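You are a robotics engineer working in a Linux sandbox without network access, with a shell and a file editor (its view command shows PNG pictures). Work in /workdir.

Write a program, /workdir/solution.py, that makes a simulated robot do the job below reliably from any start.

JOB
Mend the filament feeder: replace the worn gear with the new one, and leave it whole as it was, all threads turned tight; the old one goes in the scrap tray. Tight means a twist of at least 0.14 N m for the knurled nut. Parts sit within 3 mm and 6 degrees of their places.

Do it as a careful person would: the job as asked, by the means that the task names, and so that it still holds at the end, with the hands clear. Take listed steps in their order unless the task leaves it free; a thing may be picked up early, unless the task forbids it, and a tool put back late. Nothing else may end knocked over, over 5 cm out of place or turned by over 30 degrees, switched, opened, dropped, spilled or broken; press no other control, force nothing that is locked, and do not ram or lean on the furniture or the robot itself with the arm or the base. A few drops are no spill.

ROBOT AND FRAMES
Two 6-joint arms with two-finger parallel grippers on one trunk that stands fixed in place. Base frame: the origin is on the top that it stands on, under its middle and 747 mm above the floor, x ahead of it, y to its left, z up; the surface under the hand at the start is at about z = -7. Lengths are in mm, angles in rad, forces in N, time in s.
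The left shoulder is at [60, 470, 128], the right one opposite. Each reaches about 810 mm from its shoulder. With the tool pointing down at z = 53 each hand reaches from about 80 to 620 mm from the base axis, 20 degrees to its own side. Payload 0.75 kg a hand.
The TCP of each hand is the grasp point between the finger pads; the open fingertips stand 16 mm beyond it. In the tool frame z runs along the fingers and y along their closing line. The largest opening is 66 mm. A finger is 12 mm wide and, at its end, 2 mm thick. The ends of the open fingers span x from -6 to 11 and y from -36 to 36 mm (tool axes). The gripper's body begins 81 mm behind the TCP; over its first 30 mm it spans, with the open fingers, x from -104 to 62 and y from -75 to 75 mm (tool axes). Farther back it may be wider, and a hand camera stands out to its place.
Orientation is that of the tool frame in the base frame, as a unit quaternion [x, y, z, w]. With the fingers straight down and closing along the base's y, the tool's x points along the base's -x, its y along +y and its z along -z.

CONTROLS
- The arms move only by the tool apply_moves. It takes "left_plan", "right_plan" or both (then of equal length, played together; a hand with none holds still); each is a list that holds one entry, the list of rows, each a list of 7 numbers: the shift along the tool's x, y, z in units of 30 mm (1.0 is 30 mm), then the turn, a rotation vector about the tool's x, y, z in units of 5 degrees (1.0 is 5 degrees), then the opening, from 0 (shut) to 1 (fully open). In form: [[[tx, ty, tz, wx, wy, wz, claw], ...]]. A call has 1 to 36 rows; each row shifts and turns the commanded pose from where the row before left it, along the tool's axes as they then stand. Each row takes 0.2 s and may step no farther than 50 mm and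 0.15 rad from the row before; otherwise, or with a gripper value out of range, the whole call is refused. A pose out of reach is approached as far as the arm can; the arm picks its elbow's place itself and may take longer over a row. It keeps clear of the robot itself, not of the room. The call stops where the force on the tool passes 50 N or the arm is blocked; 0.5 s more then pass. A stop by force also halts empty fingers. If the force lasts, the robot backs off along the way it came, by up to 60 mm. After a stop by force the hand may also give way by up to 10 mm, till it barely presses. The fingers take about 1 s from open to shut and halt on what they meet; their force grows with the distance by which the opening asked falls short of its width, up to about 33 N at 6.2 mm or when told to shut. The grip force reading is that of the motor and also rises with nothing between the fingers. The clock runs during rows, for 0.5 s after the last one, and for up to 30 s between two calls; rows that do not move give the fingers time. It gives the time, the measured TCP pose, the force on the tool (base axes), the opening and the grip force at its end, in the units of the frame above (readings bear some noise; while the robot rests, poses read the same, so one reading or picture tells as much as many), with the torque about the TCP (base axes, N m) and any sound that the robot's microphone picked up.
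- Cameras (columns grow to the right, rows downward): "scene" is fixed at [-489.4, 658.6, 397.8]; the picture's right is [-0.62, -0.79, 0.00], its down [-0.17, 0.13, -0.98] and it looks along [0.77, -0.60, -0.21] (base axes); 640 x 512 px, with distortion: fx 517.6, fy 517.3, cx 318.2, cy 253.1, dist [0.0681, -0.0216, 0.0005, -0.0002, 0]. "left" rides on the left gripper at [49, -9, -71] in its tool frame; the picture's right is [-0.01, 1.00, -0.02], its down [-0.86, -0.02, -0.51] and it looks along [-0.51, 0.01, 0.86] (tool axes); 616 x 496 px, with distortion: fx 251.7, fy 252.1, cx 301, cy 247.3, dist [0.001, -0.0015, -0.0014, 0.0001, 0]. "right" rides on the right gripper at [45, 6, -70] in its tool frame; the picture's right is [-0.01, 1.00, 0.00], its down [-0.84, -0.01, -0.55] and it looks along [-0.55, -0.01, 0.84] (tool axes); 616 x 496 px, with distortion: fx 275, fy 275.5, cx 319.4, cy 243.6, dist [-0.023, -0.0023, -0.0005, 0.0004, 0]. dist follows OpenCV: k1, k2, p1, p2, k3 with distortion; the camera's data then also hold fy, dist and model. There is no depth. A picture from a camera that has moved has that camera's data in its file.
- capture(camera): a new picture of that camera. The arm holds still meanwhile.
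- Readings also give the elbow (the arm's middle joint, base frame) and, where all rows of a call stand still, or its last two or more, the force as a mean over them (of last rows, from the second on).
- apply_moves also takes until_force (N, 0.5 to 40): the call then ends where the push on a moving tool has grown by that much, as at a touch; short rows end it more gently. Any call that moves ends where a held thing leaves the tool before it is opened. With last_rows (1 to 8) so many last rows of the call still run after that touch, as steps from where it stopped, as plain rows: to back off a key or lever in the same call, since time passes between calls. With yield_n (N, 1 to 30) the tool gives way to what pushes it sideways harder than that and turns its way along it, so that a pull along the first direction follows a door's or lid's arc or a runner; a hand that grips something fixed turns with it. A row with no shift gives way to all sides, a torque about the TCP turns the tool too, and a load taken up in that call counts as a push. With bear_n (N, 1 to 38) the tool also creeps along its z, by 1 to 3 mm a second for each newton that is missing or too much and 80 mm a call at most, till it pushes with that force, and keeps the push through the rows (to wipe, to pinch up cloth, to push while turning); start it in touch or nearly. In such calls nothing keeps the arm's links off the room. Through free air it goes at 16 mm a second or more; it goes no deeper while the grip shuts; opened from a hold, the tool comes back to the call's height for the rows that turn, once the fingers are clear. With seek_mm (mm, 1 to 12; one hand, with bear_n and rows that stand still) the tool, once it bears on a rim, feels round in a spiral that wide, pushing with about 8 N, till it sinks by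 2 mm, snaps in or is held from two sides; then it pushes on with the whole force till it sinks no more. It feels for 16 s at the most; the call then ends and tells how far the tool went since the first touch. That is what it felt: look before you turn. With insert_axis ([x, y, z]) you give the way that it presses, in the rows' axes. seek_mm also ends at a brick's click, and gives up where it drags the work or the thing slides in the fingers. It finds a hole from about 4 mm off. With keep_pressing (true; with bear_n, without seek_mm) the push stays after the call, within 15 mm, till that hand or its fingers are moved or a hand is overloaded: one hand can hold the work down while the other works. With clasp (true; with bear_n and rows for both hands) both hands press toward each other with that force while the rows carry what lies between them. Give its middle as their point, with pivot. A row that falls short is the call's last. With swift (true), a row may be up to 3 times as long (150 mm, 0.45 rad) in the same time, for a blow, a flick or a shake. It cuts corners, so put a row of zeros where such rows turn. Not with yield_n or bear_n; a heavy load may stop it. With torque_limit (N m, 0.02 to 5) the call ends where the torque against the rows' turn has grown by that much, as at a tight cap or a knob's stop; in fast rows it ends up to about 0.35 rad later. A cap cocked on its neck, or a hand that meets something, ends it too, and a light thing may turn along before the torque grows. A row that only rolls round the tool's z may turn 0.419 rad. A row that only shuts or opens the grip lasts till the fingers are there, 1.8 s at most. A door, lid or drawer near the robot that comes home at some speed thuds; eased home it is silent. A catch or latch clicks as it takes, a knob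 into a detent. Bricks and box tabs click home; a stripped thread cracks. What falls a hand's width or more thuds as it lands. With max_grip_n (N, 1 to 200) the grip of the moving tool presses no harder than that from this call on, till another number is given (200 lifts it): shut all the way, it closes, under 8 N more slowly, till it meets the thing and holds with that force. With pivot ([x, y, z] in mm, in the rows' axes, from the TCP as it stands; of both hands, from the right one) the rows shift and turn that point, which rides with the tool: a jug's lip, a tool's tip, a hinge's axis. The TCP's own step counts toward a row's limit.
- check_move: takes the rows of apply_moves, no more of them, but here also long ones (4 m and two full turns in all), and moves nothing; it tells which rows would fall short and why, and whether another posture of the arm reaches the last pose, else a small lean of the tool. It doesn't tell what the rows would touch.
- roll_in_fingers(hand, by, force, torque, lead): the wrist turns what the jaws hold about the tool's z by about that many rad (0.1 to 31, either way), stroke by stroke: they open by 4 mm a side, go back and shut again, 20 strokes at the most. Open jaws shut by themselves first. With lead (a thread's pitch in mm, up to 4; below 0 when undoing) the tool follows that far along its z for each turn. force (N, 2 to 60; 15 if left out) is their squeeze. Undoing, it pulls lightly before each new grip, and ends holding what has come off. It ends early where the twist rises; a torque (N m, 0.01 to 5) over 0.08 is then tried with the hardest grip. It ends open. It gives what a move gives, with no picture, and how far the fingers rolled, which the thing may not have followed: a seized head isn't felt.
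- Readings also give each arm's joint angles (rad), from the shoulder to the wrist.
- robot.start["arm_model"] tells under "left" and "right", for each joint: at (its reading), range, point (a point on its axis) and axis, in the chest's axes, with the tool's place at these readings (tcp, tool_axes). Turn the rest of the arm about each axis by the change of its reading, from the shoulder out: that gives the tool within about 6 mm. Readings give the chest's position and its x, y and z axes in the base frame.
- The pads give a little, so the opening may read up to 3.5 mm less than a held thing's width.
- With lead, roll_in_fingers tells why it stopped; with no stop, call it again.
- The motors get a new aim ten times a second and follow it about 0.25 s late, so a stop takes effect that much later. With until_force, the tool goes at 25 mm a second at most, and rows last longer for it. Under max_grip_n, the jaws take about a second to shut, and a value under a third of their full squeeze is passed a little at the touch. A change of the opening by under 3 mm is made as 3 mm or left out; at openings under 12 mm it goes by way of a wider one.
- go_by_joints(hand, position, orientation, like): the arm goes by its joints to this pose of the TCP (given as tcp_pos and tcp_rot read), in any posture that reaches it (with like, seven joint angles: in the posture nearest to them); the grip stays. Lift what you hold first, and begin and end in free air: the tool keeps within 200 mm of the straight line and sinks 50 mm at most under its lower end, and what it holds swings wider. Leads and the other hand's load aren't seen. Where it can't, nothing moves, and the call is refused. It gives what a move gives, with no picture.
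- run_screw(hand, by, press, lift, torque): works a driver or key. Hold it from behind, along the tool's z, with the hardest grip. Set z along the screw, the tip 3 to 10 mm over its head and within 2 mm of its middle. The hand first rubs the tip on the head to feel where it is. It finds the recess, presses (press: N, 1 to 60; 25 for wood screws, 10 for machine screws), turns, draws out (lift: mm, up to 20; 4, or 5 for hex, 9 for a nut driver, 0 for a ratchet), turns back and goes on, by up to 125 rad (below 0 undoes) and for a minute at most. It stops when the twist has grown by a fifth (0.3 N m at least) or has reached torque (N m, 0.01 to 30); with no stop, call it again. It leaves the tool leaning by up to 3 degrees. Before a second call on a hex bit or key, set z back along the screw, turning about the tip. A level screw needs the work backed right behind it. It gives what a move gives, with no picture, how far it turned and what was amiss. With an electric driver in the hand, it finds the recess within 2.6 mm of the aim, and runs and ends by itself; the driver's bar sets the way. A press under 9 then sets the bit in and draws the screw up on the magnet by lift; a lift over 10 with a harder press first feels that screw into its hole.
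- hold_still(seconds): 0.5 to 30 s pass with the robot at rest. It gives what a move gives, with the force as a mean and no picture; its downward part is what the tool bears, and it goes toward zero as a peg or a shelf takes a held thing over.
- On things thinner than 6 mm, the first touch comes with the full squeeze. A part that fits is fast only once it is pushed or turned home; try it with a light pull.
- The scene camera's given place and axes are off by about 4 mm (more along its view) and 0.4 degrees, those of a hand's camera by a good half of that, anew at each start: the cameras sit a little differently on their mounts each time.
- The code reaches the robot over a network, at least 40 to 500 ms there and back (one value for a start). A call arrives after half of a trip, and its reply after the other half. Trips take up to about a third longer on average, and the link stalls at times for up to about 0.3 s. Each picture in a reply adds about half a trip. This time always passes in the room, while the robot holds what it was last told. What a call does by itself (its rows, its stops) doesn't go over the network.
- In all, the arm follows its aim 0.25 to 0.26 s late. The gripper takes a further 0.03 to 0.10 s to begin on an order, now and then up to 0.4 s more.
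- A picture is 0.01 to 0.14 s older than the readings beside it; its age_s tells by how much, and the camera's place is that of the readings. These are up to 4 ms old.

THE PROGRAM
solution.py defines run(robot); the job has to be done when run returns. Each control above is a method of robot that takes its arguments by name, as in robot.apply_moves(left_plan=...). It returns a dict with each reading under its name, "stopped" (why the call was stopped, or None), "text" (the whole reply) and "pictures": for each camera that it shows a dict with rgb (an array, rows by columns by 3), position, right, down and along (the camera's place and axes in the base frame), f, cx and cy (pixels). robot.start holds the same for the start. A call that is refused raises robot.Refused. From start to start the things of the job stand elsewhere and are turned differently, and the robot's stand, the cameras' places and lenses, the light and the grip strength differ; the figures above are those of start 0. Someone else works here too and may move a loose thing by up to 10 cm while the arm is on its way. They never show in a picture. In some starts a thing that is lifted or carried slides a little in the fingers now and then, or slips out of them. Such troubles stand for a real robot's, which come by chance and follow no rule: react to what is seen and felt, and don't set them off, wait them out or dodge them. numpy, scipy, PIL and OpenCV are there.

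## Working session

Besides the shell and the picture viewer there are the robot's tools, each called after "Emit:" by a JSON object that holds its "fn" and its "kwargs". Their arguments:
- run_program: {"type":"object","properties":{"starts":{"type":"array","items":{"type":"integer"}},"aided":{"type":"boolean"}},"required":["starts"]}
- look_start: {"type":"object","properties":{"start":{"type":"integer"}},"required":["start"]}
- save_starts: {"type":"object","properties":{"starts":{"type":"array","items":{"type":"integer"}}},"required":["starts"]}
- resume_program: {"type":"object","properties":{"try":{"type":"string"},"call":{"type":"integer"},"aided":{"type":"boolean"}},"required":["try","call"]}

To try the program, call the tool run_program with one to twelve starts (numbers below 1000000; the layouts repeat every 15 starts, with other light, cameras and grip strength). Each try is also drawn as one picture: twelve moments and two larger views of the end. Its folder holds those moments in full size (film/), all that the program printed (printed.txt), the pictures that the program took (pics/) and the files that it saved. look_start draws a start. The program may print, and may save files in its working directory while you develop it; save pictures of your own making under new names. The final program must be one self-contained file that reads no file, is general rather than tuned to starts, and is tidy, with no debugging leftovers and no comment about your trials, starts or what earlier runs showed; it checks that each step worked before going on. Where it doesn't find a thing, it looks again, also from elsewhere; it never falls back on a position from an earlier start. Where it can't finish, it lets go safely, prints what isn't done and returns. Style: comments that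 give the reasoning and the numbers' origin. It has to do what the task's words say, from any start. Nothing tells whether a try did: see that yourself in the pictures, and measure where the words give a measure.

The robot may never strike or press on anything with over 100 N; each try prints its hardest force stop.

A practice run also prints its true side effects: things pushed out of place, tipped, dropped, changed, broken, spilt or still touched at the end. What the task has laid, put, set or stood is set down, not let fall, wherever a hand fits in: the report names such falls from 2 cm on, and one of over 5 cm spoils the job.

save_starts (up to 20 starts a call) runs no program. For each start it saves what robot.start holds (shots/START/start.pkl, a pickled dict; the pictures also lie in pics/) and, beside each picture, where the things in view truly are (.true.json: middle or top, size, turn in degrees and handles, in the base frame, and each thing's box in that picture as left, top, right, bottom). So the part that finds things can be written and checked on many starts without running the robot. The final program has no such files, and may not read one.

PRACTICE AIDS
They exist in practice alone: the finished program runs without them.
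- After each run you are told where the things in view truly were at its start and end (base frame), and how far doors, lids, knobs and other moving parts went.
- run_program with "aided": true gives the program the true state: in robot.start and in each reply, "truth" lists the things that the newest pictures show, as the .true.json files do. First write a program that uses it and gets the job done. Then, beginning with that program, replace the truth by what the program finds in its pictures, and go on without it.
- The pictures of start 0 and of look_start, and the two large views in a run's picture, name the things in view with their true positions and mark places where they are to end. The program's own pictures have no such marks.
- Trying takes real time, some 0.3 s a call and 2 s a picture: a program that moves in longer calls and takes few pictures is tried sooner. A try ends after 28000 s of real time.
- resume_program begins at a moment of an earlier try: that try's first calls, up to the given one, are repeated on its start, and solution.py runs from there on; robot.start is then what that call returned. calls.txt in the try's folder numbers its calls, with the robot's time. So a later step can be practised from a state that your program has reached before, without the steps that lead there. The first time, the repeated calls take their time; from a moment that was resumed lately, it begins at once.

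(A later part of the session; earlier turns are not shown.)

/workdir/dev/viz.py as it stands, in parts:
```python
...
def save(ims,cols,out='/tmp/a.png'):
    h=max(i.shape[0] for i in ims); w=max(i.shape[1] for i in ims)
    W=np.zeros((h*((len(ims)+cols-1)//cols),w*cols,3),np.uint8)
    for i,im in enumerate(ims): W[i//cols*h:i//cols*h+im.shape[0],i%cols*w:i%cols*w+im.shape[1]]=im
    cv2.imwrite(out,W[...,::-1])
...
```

Emit:
{"fn": "run_program", "kwargs": {"starts": [200,201,202,203,204,205,206,207,208,209,210,211]}}

```text
start 200: the program ran to its end; ended at 1300 s after 674 calls; force stops 0; side effects: none; picture: runs/054_start200/film.png
truly, at the start (base frame, mm): feeder body middle [124.0, -91.0, 46.0], turned 64.0 degrees; idler bearing middle [116.0, -107.0, 58.0], turned 64.0 degrees; new gear middle [11.0, -158.0, 12.0], turned 90.0 degrees; feeder cover middle [124.0, -91.0, 77.0], turned 64.0 degrees; knurled nut middle [107.0, -124.0, 88.0], turned 173.0 degrees; knurled nut middle [140.0, -57.0, 87.0], turned 64.0 degrees; feed knob middle [125.0, -89.0, 91.0], turned 64.0 degrees; worn gear middle [125.0, -89.0, 61.0], turned 64.0 degrees; scrap tray top [231.0, 27.0, 3.0], turned 49.0 degrees; toy crab middle [326.0, 383.0, 11.0], turned 172.0 degrees; clicker case middle [417.0, 273.0, 9.0], turned 109.0 degrees
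truly, at the end (base frame, mm): feeder body middle [125.0, -96.0, 46.0], turned 63.0 degrees; idler bearing middle [117.0, -113.0, 58.0], turned 63.0 degrees; new gear middle [126.0, -95.0, 61.0], turned 107.0 degrees; feeder cover middle [125.0, -97.0, 77.0], turned 63.0 degrees; knurled nut middle [108.0, -130.0, 87.0], turned -156.0 degrees; knurled nut middle [142.0, -63.0, 87.0], turned -45.0 degrees; feed knob middle [126.0, -95.0, 91.0], turned 66.0 degrees; worn gear middle [231.0, 28.0, 12.0], turned 64.0 degrees; scrap tray top [231.0, 27.0, 3.0], turned 49.0 degrees; toy crab middle [326.0, 383.0, 11.0], turned 172.0 degrees; clicker case middle [417.0, 273.0, 9.0], turned 109.0 degrees

start 201: the program ran to its end; ended at 1307 s after 722 calls; force stops 0; side effects: none; picture: runs/054_start201/film.png
truly, at the start (base frame, mm): feeder body middle [152.0, 5.0, 36.0], turned -24.0 degrees; idler bearing middle [137.0, 12.0, 47.0], turned -24.0 degrees; new gear middle [211.0, 192.0, 4.0], turned 82.0 degrees; feeder cover middle [152.0, 5.0, 66.0], turned -24.0 degrees; knurled nut middle [120.0, 19.0, 77.0], turned 121.0 degrees; knurled nut middle [185.0, -10.0, 76.0], turned -24.0 degrees; feed knob middle [154.0, 4.0, 79.0], turned -24.0 degrees; worn gear middle [154.0, 4.0, 51.0], turned -24.0 degrees; scrap tray top [271.0, -137.0, -6.0], turned -77.0 degrees; scrap tray middle [271.0, -137.0, 1.0], turned -77.0 degrees; parts tray middle [252.0, 219.0, -4.0], turned -80.0 degrees; leaflet middle [521.0, 61.0, 123.0], turned -72.0 degrees
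truly, at the end (base frame, mm): feeder body middle [149.0, 5.0, 36.0], turned -17.0 degrees; idler bearing middle [132.0, 10.0, 47.0], turned -17.0 degrees; new gear middle [151.0, 5.0, 51.0], turned 94.0 degrees; feeder cover middle [149.0, 6.0, 66.0], turned -17.0 degrees; knurled nut middle [115.0, 16.0, 76.0], turned -157.0 degrees; knurled nut middle [183.0, -5.0, 76.0], turned -31.0 degrees; feed knob middle [151.0, 5.0, 79.0], turned -17.0 degrees; worn gear middle [271.0, -135.0, 4.0], turned -121.0 degrees; scrap tray top [271.0, -137.0, -6.0], turned -77.0 degrees; clicker case middle [214.0, -410.0, 2.0], turned -23.0 degrees; toy crab middle [420.0, -507.0, 1.0], turned 41.0 degrees; parts tray middle [252.0, 219.0, -4.0], turned -80.0 degrees; scrap tray middle [271.0, -137.0, 1.0], turned -77.0 degrees

start 202: the program ran to its end; ended at 1504 s after 701 calls; force stops 0; side effects: none; picture: runs/054_start202/film.png
truly, at the start (base frame, mm): feeder body middle [196.0, 55.0, 43.0], turned -171.0 degrees; idler bearing middle [215.0, 58.0, 54.0], turned -171.0 degrees; new gear middle [268.0, -82.0, 9.0], turned -75.0 degrees; feeder cover middle [196.0, 55.0, 74.0], turned -171.0 degrees; knurled nut middle [234.0, 61.0, 85.0], turned -171.0 degrees; knurled nut middle [159.0, 49.0, 85.0], turned 93.0 degrees; feed knob middle [194.0, 55.0, 88.0], turned -171.0 degrees; worn gear middle [194.0, 55.0, 58.0], turned -171.0 degrees; scrap tray top [34.0, 174.0, -2.0], turned 137.0 degrees; parts tray middle [256.0, -156.0, 0.0], turned 125.0 degrees; scrap tray middle [34.0, 174.0, 4.0], turned 137.0 degrees
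truly, at the end (base frame, mm): feeder body middle [196.0, 62.0, 43.0], turned -170.0 degrees; idler bearing middle [214.0, 65.0, 54.0], turned -170.0 degrees; new gear middle [194.0, 61.0, 58.0], turned -126.0 degrees; feeder cover middle [197.0, 62.0, 74.0], turned -170.0 degrees; knurled nut middle [233.0, 68.0, 85.0], turned 70.0 degrees; knurled nut middle [159.0, 55.0, 85.0], turned 53.0 degrees; feed knob middle [194.0, 61.0, 88.0], turned -170.0 degrees; worn gear middle [35.0, 174.0, 8.0], turned 122.0 degrees; scrap tray top [34.0, 174.0, -2.0], turned 137.0 degrees; parts tray middle [256.0, -156.0, 0.0], turned 125.0 degrees

start 203: the program ran to its end; ended at 1477 s after 726 calls; force stops 0; side effects: none; picture: runs/054_start203/film.png
truly, at the start (base frame, mm): feeder body middle [134.0, -70.0, 38.0], turned 10.0 degrees; idler bearing middle [117.0, -73.0, 49.0], turned 10.0 degrees; new gear middle [-3.0, -173.0, 5.0], turned -91.0 degrees; feeder cover middle [134.0, -70.0, 68.0], turned 10.0 degrees; knurled nut middle [98.0, -76.0, 78.0], turned 10.0 degrees; knurled nut middle [170.0, -64.0, 79.0], turned 108.0 degrees; feed knob middle [136.0, -70.0, 81.0], turned 10.0 degrees; worn gear middle [136.0, -70.0, 53.0], turned 10.0 degrees; scrap tray top [252.0, 13.0, -5.0], turned 28.0 degrees; toy crab middle [390.0, 381.0, 3.0], turned 80.0 degrees; clicker case middle [485.0, 311.0, 2.0], turned 128.0 degrees
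truly, at the end (base frame, mm): feeder body middle [130.0, -77.0, 38.0], turned 11.0 degrees; idler bearing middle [113.0, -81.0, 49.0], turned 11.0 degrees; new gear middle [132.0, -77.0, 53.0], turned -34.0 degrees; feeder cover middle [130.0, -78.0, 68.0], turned 11.0 degrees; knurled nut middle [95.0, -85.0, 78.0], turned 113.0 degrees; knurled nut middle [166.0, -70.0, 78.0], turned -119.0 degrees; feed knob middle [132.0, -77.0, 81.0], turned 14.0 degrees; worn gear middle [251.0, 11.0, 4.0], turned -108.0 degrees; scrap tray top [252.0, 13.0, -5.0], turned 28.0 degrees; toy crab middle [390.0, 381.0, 3.0], turned 80.0 degrees; clicker case middle [485.0, 311.0, 2.0], turned 128.0 degrees

start 204: the program ran to its end; ended at 1518 s after 726 calls; force stops 0; side effects: none; picture: runs/054_start204/film.png
truly, at the start (base frame, mm): feeder body middle [317.0, -67.0, 38.0], turned -50.0 degrees; idler bearing middle [305.0, -53.0, 49.0], turned -50.0 degrees; new gear middle [192.0, 120.0, 4.0], turned -16.0 degrees; feeder cover middle [317.0, -67.0, 69.0], turned -50.0 degrees; knurled nut middle [292.0, -39.0, 80.0], turned 171.0 degrees; knurled nut middle [341.0, -95.0, 79.0], turned 54.0 degrees; feed knob middle [318.0, -69.0, 82.0], turned -50.0 degrees; worn gear middle [318.0, -69.0, 53.0], turned -50.0 degrees; scrap tray top [228.0, -288.0, -6.0], turned -70.0 degrees; parts tray middle [235.0, 132.0, -5.0], turned -94.0 degrees; scrap tray middle [228.0, -288.0, 0.0], turned -70.0 degrees; leaflet middle [545.0, -114.0, 123.0], turned -84.0 degrees; toy crab middle [334.0, -534.0, 2.0], turned -29.0 degrees; clicker case middle [244.0, -558.0, 0.0], turned -46.0 degrees
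truly, at the end (base frame, mm): feeder body middle [311.0, -75.0, 38.0], turned -51.0 degrees; idler bearing middle [300.0, -61.0, 49.0], turned -51.0 degrees; new gear middle [312.0, -77.0, 53.0], turned 23.0 degrees; feeder cover middle [311.0, -75.0, 68.0], turned -51.0 degrees; knurled nut middle [287.0, -46.0, 79.0], turned -160.0 degrees; knurled nut middle [335.0, -104.0, 79.0], turned 34.0 degrees; feed knob middle [312.0, -77.0, 82.0], turned -48.0 degrees; worn gear middle [229.0, -289.0, 4.0], turned -135.0 degrees; scrap tray top [228.0, -288.0, -6.0], turned -70.0 degrees; scrap tray middle [228.0, -288.0, 0.0], turned -70.0 degrees; toy crab middle [334.0, -534.0, 2.0], turned -29.0 degrees; clicker case middle [244.0, -558.0, 0.0], turned -46.0 degrees; parts tray middle [235.0, 132.0, -5.0], turned -94.0 degrees; leaflet middle [545.0, -114.0, 123.0], turned -84.0 degrees

start 205: the program ran to its end; ended at 1191 s after 644 calls; force stops 0; side effects: none; picture: runs/054_start205/film.png
truly, at the start (base frame, mm): feeder body middle [120.0, -50.0, 42.0], turned -81.0 degrees; idler bearing middle [117.0, -32.0, 54.0], turned -81.0 degrees; new gear middle [263.0, 63.0, 8.0], turned 166.0 degrees; feeder cover middle [120.0, -50.0, 74.0], turned -81.0 degrees; knurled nut middle [114.0, -12.0, 84.0], turned 130.0 degrees; knurled nut middle [126.0, -87.0, 84.0], turned -81.0 degrees; feed knob middle [121.0, -52.0, 87.0], turned -81.0 degrees; worn gear middle [121.0, -52.0, 58.0], turned -81.0 degrees; scrap tray top [194.0, -273.0, -2.0], turned -124.0 degrees; toy crab middle [391.0, -561.0, 6.0], turned 48.0 degrees; scrap tray middle [194.0, -273.0, 4.0], turned -124.0 degrees; clicker case middle [204.0, -576.0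, 5.0], turned 39.0 degrees; parts tray middle [296.0, 121.0, -1.0], turned -78.0 degrees
truly, at the end (base frame, mm): feeder body middle [121.0, -47.0, 42.0], turned -86.0 degrees; idler bearing middle [119.0, -29.0, 54.0], turned -86.0 degrees; new gear middle [121.0, -50.0, 58.0], turned 140.0 degrees; feeder cover middle [120.0, -48.0, 73.0], turned -86.0 degrees; knurled nut middle [118.0, -10.0, 84.0], turned 83.0 degrees; knurled nut middle [124.0, -85.0, 84.0], turned -177.0 degrees; feed knob middle [121.0, -49.0, 87.0], turned -86.0 degrees; worn gear middle [194.0, -274.0, 8.0], turned -124.0 degrees; scrap tray top [194.0, -273.0, -2.0], turned -124.0 degrees; scrap tray middle [194.0, -273.0, 4.0], turned -124.0 degrees; toy crab middle [391.0, -561.0, 6.0], turned 48.0 degrees; clicker case middle [204.0, -576.0, 5.0], turned 39.0 degrees; parts tray middle [296.0, 121.0, -1.0], turned -78.0 degrees

start 206: the program ran to its end; ended at 1224 s after 663 calls; force stops 0; side effects: none; picture: runs/054_start206/film.png
truly, at the start (base frame, mm): feeder body middle [125.0, 65.0, 40.0], turned -83.0 degrees; idler bearing middle [123.0, 83.0, 52.0], turned -83.0 degrees; new gear middle [200.0, 232.0, 7.0], turned 151.0 degrees; feeder cover middle [125.0, 65.0, 71.0], turned -83.0 degrees; knurled nut middle [121.0, 102.0, 82.0], turned -83.0 degrees; knurled nut middle [130.0, 28.0, 82.0], turned 119.0 degrees; feed knob middle [126.0, 63.0, 85.0], turned -83.0 degrees; worn gear middle [126.0, 63.0, 56.0], turned -83.0 degrees; leaflet middle [555.0, -18.0, 125.0], turned -89.0 degrees; scrap tray middle [265.0, -130.0, 3.0], turned -75.0 degrees; parts tray middle [259.0, 266.0, -2.0], turned -95.0 degrees; toy crab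 middle [457.0, -389.0, 4.0], turned -22.0 degrees; clicker case middle [190.0, -378.0, 4.0], turned -17.0 degrees
truly, at the end (base frame, mm): feeder body middle [122.0, 73.0, 40.0], turned -84.0 degrees; idler bearing middle [121.0, 91.0, 52.0], turned -84.0 degrees; new gear middle [123.0, 71.0, 56.0], turned 126.0 degrees; feeder cover middle [122.0, 73.0, 71.0], turned -84.0 degrees; knurled nut middle [119.0, 110.0, 82.0], turned 119.0 degrees; knurled nut middle [126.0, 35.0, 82.0], turned 0.0 degrees; feed knob middle [123.0, 71.0, 85.0], turned -85.0 degrees; worn gear middle [253.0, -130.0, 7.0], turned -165.0 degrees; scrap tray top [266.0, -128.0, -3.0], turned -75.0 degrees; clicker case middle [190.0, -378.0, 4.0], turned -17.0 degrees; toy crab middle [457.0, -389.0, 4.0], turned -22.0 degrees; parts tray middle [260.0, 266.0, -2.0], turned -95.0 degrees; scrap tray middle [266.0, -128.0, 3.0], turned -75.0 degrees

start 207: the program ran to its end; ended at 1348 s after 768 calls; force stops 0; side effects: none; picture: runs/054_start207/film.png
truly, at the start (base frame, mm): feeder body middle [321.0, -99.0, 44.0], turned -107.0 degrees; idler bearing middle [326.0, -83.0, 54.0], turned -107.0 degrees; new gear middle [260.0, 85.0, 12.0], turned -135.0 degrees; feeder cover middle [321.0, -99.0, 73.0], turned -107.0 degrees; knurled nut middle [331.0, -66.0, 84.0], turned 114.0 degrees; knurled nut middle [311.0, -133.0, 83.0], turned -111.0 degrees; feed knob middle [320.0, -101.0, 86.0], turned -107.0 degrees; worn gear middle [320.0, -101.0, 58.0], turned -107.0 degrees; scrap tray top [194.0, -228.0, 2.0], turned -85.0 degrees; parts tray middle [283.0, 127.0, 4.0], turned -78.0 degrees; scrap tray middle [194.0, -228.0, 8.0],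 turned -85.0 degrees; leaflet middle [581.0, -192.0, 131.0], turned -91.0 degrees; toy crab middle [338.0, -551.0, 10.0], turned 6.0 degrees
truly, at the end (base frame, mm): feeder body middle [318.0, -98.0, 44.0], turned -110.0 degrees; idler bearing middle [323.0, -82.0, 54.0], turned -110.0 degrees; new gear middle [317.0, -100.0, 58.0], turned 10.0 degrees; feeder cover middle [317.0, -98.0, 73.0], turned -110.0 degrees; knurled nut middle [330.0, -65.0, 83.0], turned 146.0 degrees; knurled nut middle [306.0, -131.0, 83.0], turned -72.0 degrees; feed knob middle [317.0, -100.0, 86.0], turned -110.0 degrees; worn gear middle [195.0, -227.0, 12.0], turned -115.0 degrees; scrap tray top [194.0, -228.0, 2.0], turned -85.0 degrees; toy crab middle [338.0, -551.0, 10.0], turned 6.0 degrees; scrap tray middle [194.0, -228.0, 8.0], turned -85.0 degrees; clicker case middle [201.0, -587.0, 9.0], turned 15.0 degrees; parts tray middle [283.0, 127.0, 4.0], turned -78.0 degrees; leaflet middle [581.0, -192.0, 131.0], turned -91.0 degrees

start 208: the program ran to its end; ended at 1550 s after 765 calls; force stops 0; side effects: none; picture: runs/054_start208/film.png
truly, at the start (base frame, mm): feeder body middle [145.0, -88.0, 43.0], turned 73.0 degrees; idler bearing middle [140.0, -106.0, 54.0], turned 73.0 degrees; new gear middle [13.0, -190.0, 10.0], turned 46.0 degrees; feeder cover middle [145.0, -88.0, 74.0], turned 73.0 degrees; knurled nut middle [134.0, -124.0, 84.0], turned 73.0 degrees; knurled nut middle [156.0, -53.0, 84.0], turned 73.0 degrees; feed knob middle [146.0, -86.0, 88.0], turned 73.0 degrees; worn gear middle [146.0, -86.0, 58.0], turned 73.0 degrees; toy crab middle [297.0, 447.0, 8.0], turned 172.0 degrees; clicker case middle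 [413.0, 305.0, 7.0], turned 151.0 degrees
truly, at the end (base frame, mm): feeder body middle [142.0, -99.0, 43.0], turned 66.0 degrees; idler bearing middle [135.0, -116.0, 54.0], turned 66.0 degrees; new gear middle [143.0, -98.0, 58.0], turned -24.0 degrees; feeder cover middle [142.0, -99.0, 74.0], turned 66.0 degrees; knurled nut middle [127.0, -133.0, 84.0], turned -139.0 degrees; knurled nut middle [157.0, -65.0, 84.0], turned 149.0 degrees; feed knob middle [143.0, -97.0, 88.0], turned 66.0 degrees; worn gear middle [236.0, 91.0, 10.0], turned 108.0 degrees; scrap tray top [236.0, 91.0, 0.0], turned 17.0 degrees; toy crab middle [297.0, 447.0, 8.0], turned 172.0 degrees; clicker case middle [413.0, 305.0, 7.0], turned 151.0 degrees; scrap tray middle [236.0, 91.0, 6.0], turned 17.0 degrees

start 209: the program ran to its end; ended at 1372 s after 682 calls; force stops 0; side effects: none; picture: runs/054_start209/film.png
truly, at the start (base frame, mm): feeder body middle [130.0, 58.0, 44.0], turned 78.0 degrees; idler bearing middle [126.0, 41.0, 55.0], turned 78.0 degrees; new gear middle [157.0, -90.0, 13.0], turned -98.0 degrees; feeder cover middle [130.0, 58.0, 74.0], turned 78.0 degrees; knurled nut middle [122.0, 23.0, 84.0], turned -127.0 degrees; knurled nut middle [137.0, 92.0, 84.0], turned -19.0 degrees; feed knob middle [130.0, 60.0, 87.0], turned 78.0 degrees; worn gear middle [130.0, 60.0, 59.0], turned 78.0 degrees; scrap tray top [197.0, 280.0, 3.0], turned 94.0 degrees; clicker case middle [325.0, 522.0, 10.0], turned -172.0 degrees; scrap tray middle [197.0, 280.0, 9.0], turned 94.0 degrees; toy crab middle [147.0, 600.0, 11.0], turned 122.0 degrees
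truly, at the end (base frame, mm): feeder body middle [128.0, 57.0, 44.0], turned 79.0 degrees; idler bearing middle [125.0, 40.0, 55.0], turned 79.0 degrees; new gear middle [128.0, 59.0, 59.0], turned -61.0 degrees; feeder cover middle [128.0, 58.0, 74.0], turned 79.0 degrees; knurled nut middle [121.0, 22.0, 83.0], turned 164.0 degrees; knurled nut middle [135.0, 92.0, 83.0], turned -102.0 degrees; feed knob middle [128.0, 59.0, 87.0], turned 79.0 degrees; worn gear middle [197.0, 278.0, 12.0], turned 139.0 degrees; scrap tray top [197.0, 280.0, 3.0], turned 94.0 degrees; clicker case middle [325.0, 522.0, 10.0], turned -172.0 degrees; scrap tray middle [197.0, 280.0, 9.0], turned 94.0 degrees; toy crab middle [147.0, 600.0, 11.0], turned 122.0 degrees; parts tray middle [105.0, -137.0, 4.0], turned 81.0 degrees

start 210: the program ran to its end; ended at 1374 s after 705 calls; force stops 0; side effects: none; picture: runs/054_start210/film.png
truly, at the start (base frame, mm): feeder body middle [145.0, -92.0, 40.0], turned -42.0 degrees; new gear middle [249.0, 65.0, 6.0], turned 90.0 degrees; feeder cover middle [145.0, -92.0, 71.0], turned -42.0 degrees; knurled nut middle [117.0, -66.0, 82.0], turned 49.0 degrees; knurled nut middle [173.0, -117.0, 83.0], turned 80.0 degrees; feed knob middle [146.0, -93.0, 85.0], turned -42.0 degrees; scrap tray top [232.0, -268.0, -3.0], turned -109.0 degrees; scrap tray middle [232.0, -268.0, 3.0], turned -109.0 degrees; leaflet middle [517.0, -178.0, 125.0], turned -84.0 degrees; toy crab middle [264.0, -610.0, 4.0], turned -18.0 degrees
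truly, at the end (base frame, mm): feeder body middle [142.0, -96.0, 40.0], turned -43.0 degrees; new gear middle [144.0, -97.0, 56.0], turned -178.0 degrees; feeder cover middle [142.0, -97.0, 71.0], turned -43.0 degrees; knurled nut middle [115.0, -70.0, 82.0], turned -125.0 degrees; knurled nut middle [170.0, -122.0, 82.0], turned 49.0 degrees; feed knob middle [144.0, -97.0, 85.0], turned -43.0 degrees; worn gear middle [232.0, -267.0, 7.0], turned -124.0 degrees; scrap tray top [232.0, -268.0, -3.0], turned -109.0 degrees; scrap tray middle [232.0, -268.0, 3.0], turned -109.0 degrees; toy crab middle [264.0, -610.0, 4.0], turned -18.0 degrees; leaflet middle [517.0, -178.0, 125.0], turned -84.0 degrees; clicker case middle [155.0, -606.0, 3.0], turned 39.0 degrees; parts tray middle [286.0, 99.0, -2.0], turned -87.0 degrees

start 211: the program ran to its end; ended at 1286 s after 681 calls; force stops 0; side effects: none; picture: runs/054_start211/film.png
truly, at the start (base frame, mm): feeder body middle [138.0, 52.0, 40.0], turned 109.0 degrees; idler bearing middle [144.0, 34.0, 51.0], turned 109.0 degrees; new gear middle [249.0, -97.0, 6.0], turned -110.0 degrees; feeder cover middle [138.0, 52.0, 71.0], turned 109.0 degrees; knurled nut middle [150.0, 16.0, 82.0], turned 109.0 degrees; knurled nut middle [126.0, 88.0, 82.0], turned -62.0 degrees; feed knob middle [137.0, 54.0, 85.0], turned 109.0 degrees; worn gear middle [137.0, 54.0, 55.0], turned 109.0 degrees; scrap tray top [22.0, 236.0, -4.0], turned 122.0 degrees; parts tray middle [242.0, -154.0, -3.0], turned 144.0 degrees; scrap tray middle [22.0, 236.0, 2.0], turned 122.0 degrees
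truly, at the end (base frame, mm): feeder body middle [137.0, 57.0, 40.0], turned 107.0 degrees; idler bearing middle [142.0, 40.0, 51.0], turned 107.0 degrees; new gear middle [137.0, 59.0, 55.0], turned -91.0 degrees; feeder cover middle [137.0, 58.0, 71.0], turned 107.0 degrees; knurled nut middle [148.0, 21.0, 82.0], turned -20.0 degrees; knurled nut middle [126.0, 93.0, 82.0], turned -159.0 degrees; feed knob middle [137.0, 59.0, 85.0], turned 107.0 degrees; worn gear middle [21.0, 234.0, 6.0], turned 77.0 degrees; scrap tray top [22.0, 236.0, -4.0], turned 122.0 degrees; parts tray middle [242.0, -154.0, -3.0], turned 144.0 degrees; scrap tray middle [22.0, 236.0, 2.0], turned 122.0 degrees
```

```bash
cd /workdir && ls runs | tail -15 && ls runs/054_start200 && diff solution.py dev/final_v1.py && echo same && for d in runs/054_start2*; do echo $d $(wc -l < $d/calls.txt) $(tail -1 $d/calls.txt | cut -c1-100) $(wc -c < $d/printed.txt); done
```

```text
053_start78
053_start79
053_start80
054_start200
054_start201
054_start202
054_start203
054_start204
054_start205
054_start206
054_start207
054_start208
054_start209
054_start210
054_start211
calls.txt
film
film.png
pics
printed.txt
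solution.py
same
runs/054_start200 674 674 1299.8 s apply_moves 0
runs/054_start201 722 722 1306.5 s apply_moves 0
runs/054_start202 701 701 1504.0 s apply_moves 0
runs/054_start203 726 726 1476.7 s apply_moves 0
runs/054_start204 726 726 1518.2 s apply_moves 0
runs/054_start205 644 644 1190.5 s apply_moves 0
runs/054_start206 663 663 1224.4 s apply_moves 0
runs/054_start207 768 768 1348.0 s apply_moves 0
runs/054_start208 765 765 1549.5 s apply_moves 0
runs/054_start209 682 682 1371.5 s apply_moves 0
runs/054_start210 705 705 1374.4 s apply_moves 0
runs/054_start211 681 681 1285.7 s apply_moves 0
```

View /workdir/runs/054_start206/film.png

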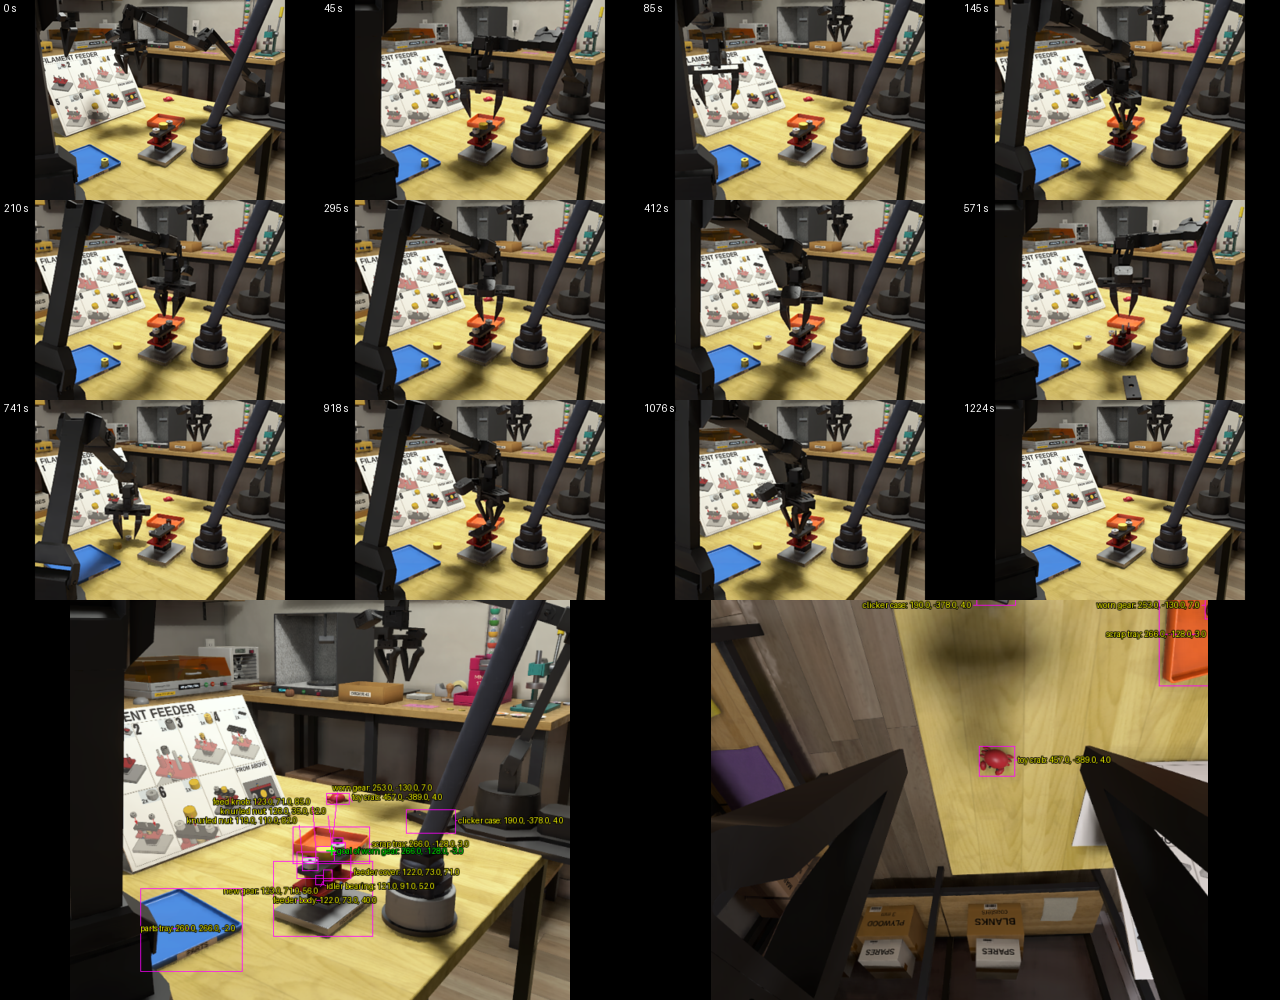

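View /workdir/runs/054_start207/film.png

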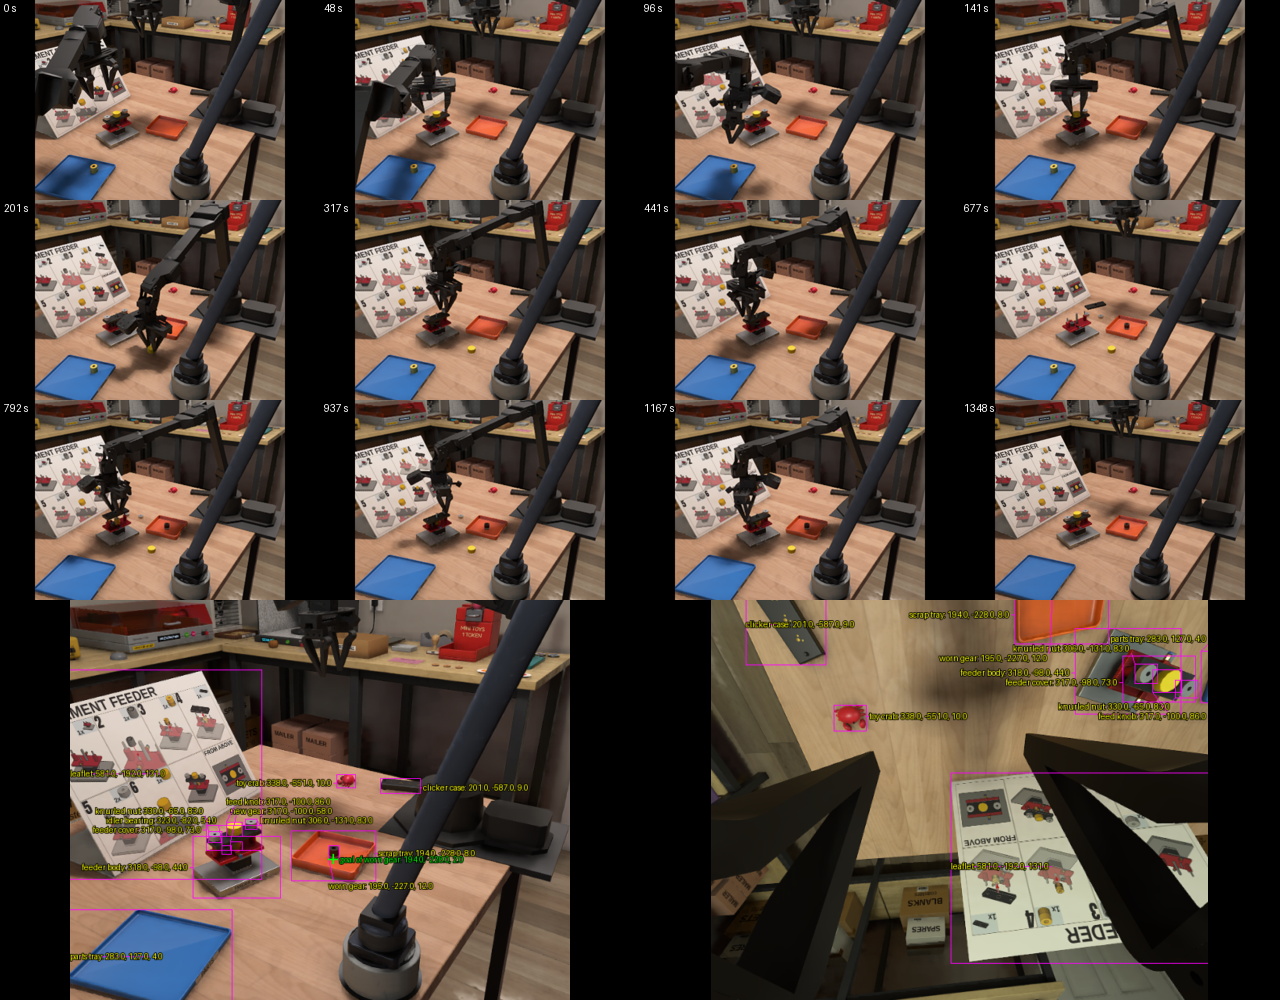

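```bash
cd /workdir && ls runs/054_start206/film runs/054_start206/pics | tail -40; python - <<'E'
from PIL import Image
import glob
ims=[]
for s in range(200,212):
    f=sorted(glob.glob(f'runs/054_start{s}/film/*'))
    print(s,f[-3:])
E
```

```text
577_left.json
577_left.png
589_left.json
589_left.png
601_left.json
601_left.png
611_left.json
611_left.png
619_left.json
619_left.png
629_left.json
629_left.png
640_left.json
640_left.png
650_left.json
650_left.png
658_left.json
658_left.png
665_left.json
665_left.png
668_left.json
668_left.png
671_left.json
671_left.png
674_left.json
674_left.png
678_left.json
678_left.png
683_left.json
683_left.png
685_left.json
685_left.png
691_left.json
691_left.png
702_left.json
702_left.png
716_left.json
716_left.png
720_right.json
720_right.png
200 ['runs/054_start200/film/09_962s.png', 'runs/054_start200/film/10_1130s.png', 'runs/054_start200/film/11_1300s.png']
201 ['runs/054_start201/film/09_931s.png', 'runs/054_start201/film/10_1150s.png', 'runs/054_start201/film/11_1307s.png']
202 ['runs/054_start202/film/09_1035s.png', 'runs/054_start202/film/10_1223s.png', 'runs/054_start202/film/11_1504s.png']
203 ['runs/054_start203/film/09_1043s.png', 'runs/054_start203/film/10_1295s.png', 'runs/054_start203/film/11_1477s.png']
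204 ['runs/054_start204/film/09_1084s.png', 'runs/054_start204/film/10_1271s.png', 'runs/054_start204/film/11_1518s.png']
205 ['runs/054_start205/film/09_872s.png', 'runs/054_start205/film/10_1021s.png', 'runs/054_start205/film/11_1191s.png']
206 ['runs/054_start206/film/09_918s.png', 'runs/054_start206/film/10_1076s.png', 'runs/054_start206/film/11_1224s.png']
207 ['runs/054_start207/film/09_937s.png', 'runs/054_start207/film/10_1167s.png', 'runs/054_start207/film/11_1348s.png']
208 ['runs/054_start208/film/09_1086s.png', 'runs/054_start208/film/10_1274s.png', 'runs/054_start208/film/11_1550s.png']
209 ['runs/054_start209/film/09_992s.png', 'runs/054_start209/film/10_1223s.png', 'runs/054_start209/film/11_1372s.png']
210 ['runs/054_start210/film/09_957s.png', 'runs/054_start210/film/10_1181s.png', 'runs/054_start210/film/11_1374s.png']
211 ['runs/054_start211/film/09_898s.png', 'runs/054_start211/film/10_1108s.png', 'runs/054_start211/film/11_1286s.png']
```

```bash
cd /workdir && python - <<'E'
from PIL import Image, ImageDraw
import glob
f=['runs/054_start206/film/11_1224s.png']+['runs/054_start206/pics/%s.png'%n for n in ['683_left','685_left','691_left','702_left','716_left']]
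W=Image.new('RGB',(640*3,512*2))
for i,p in enumerate(f):
    im=Image.open(p).convert('RGB'); print(im.size)
    im.thumbnail((640,512))
    ImageDraw.Draw(im).text((5,5),p.split('/')[-1],fill=(0,255,0))
    W.paste(im,(640*(i%3),512*(i//3)))
W.save('/tmp/m206.png')
E
```

```text
(640, 400)
(616, 496)
(616, 496)
(616, 496)
(616, 496)
(616, 496)
```

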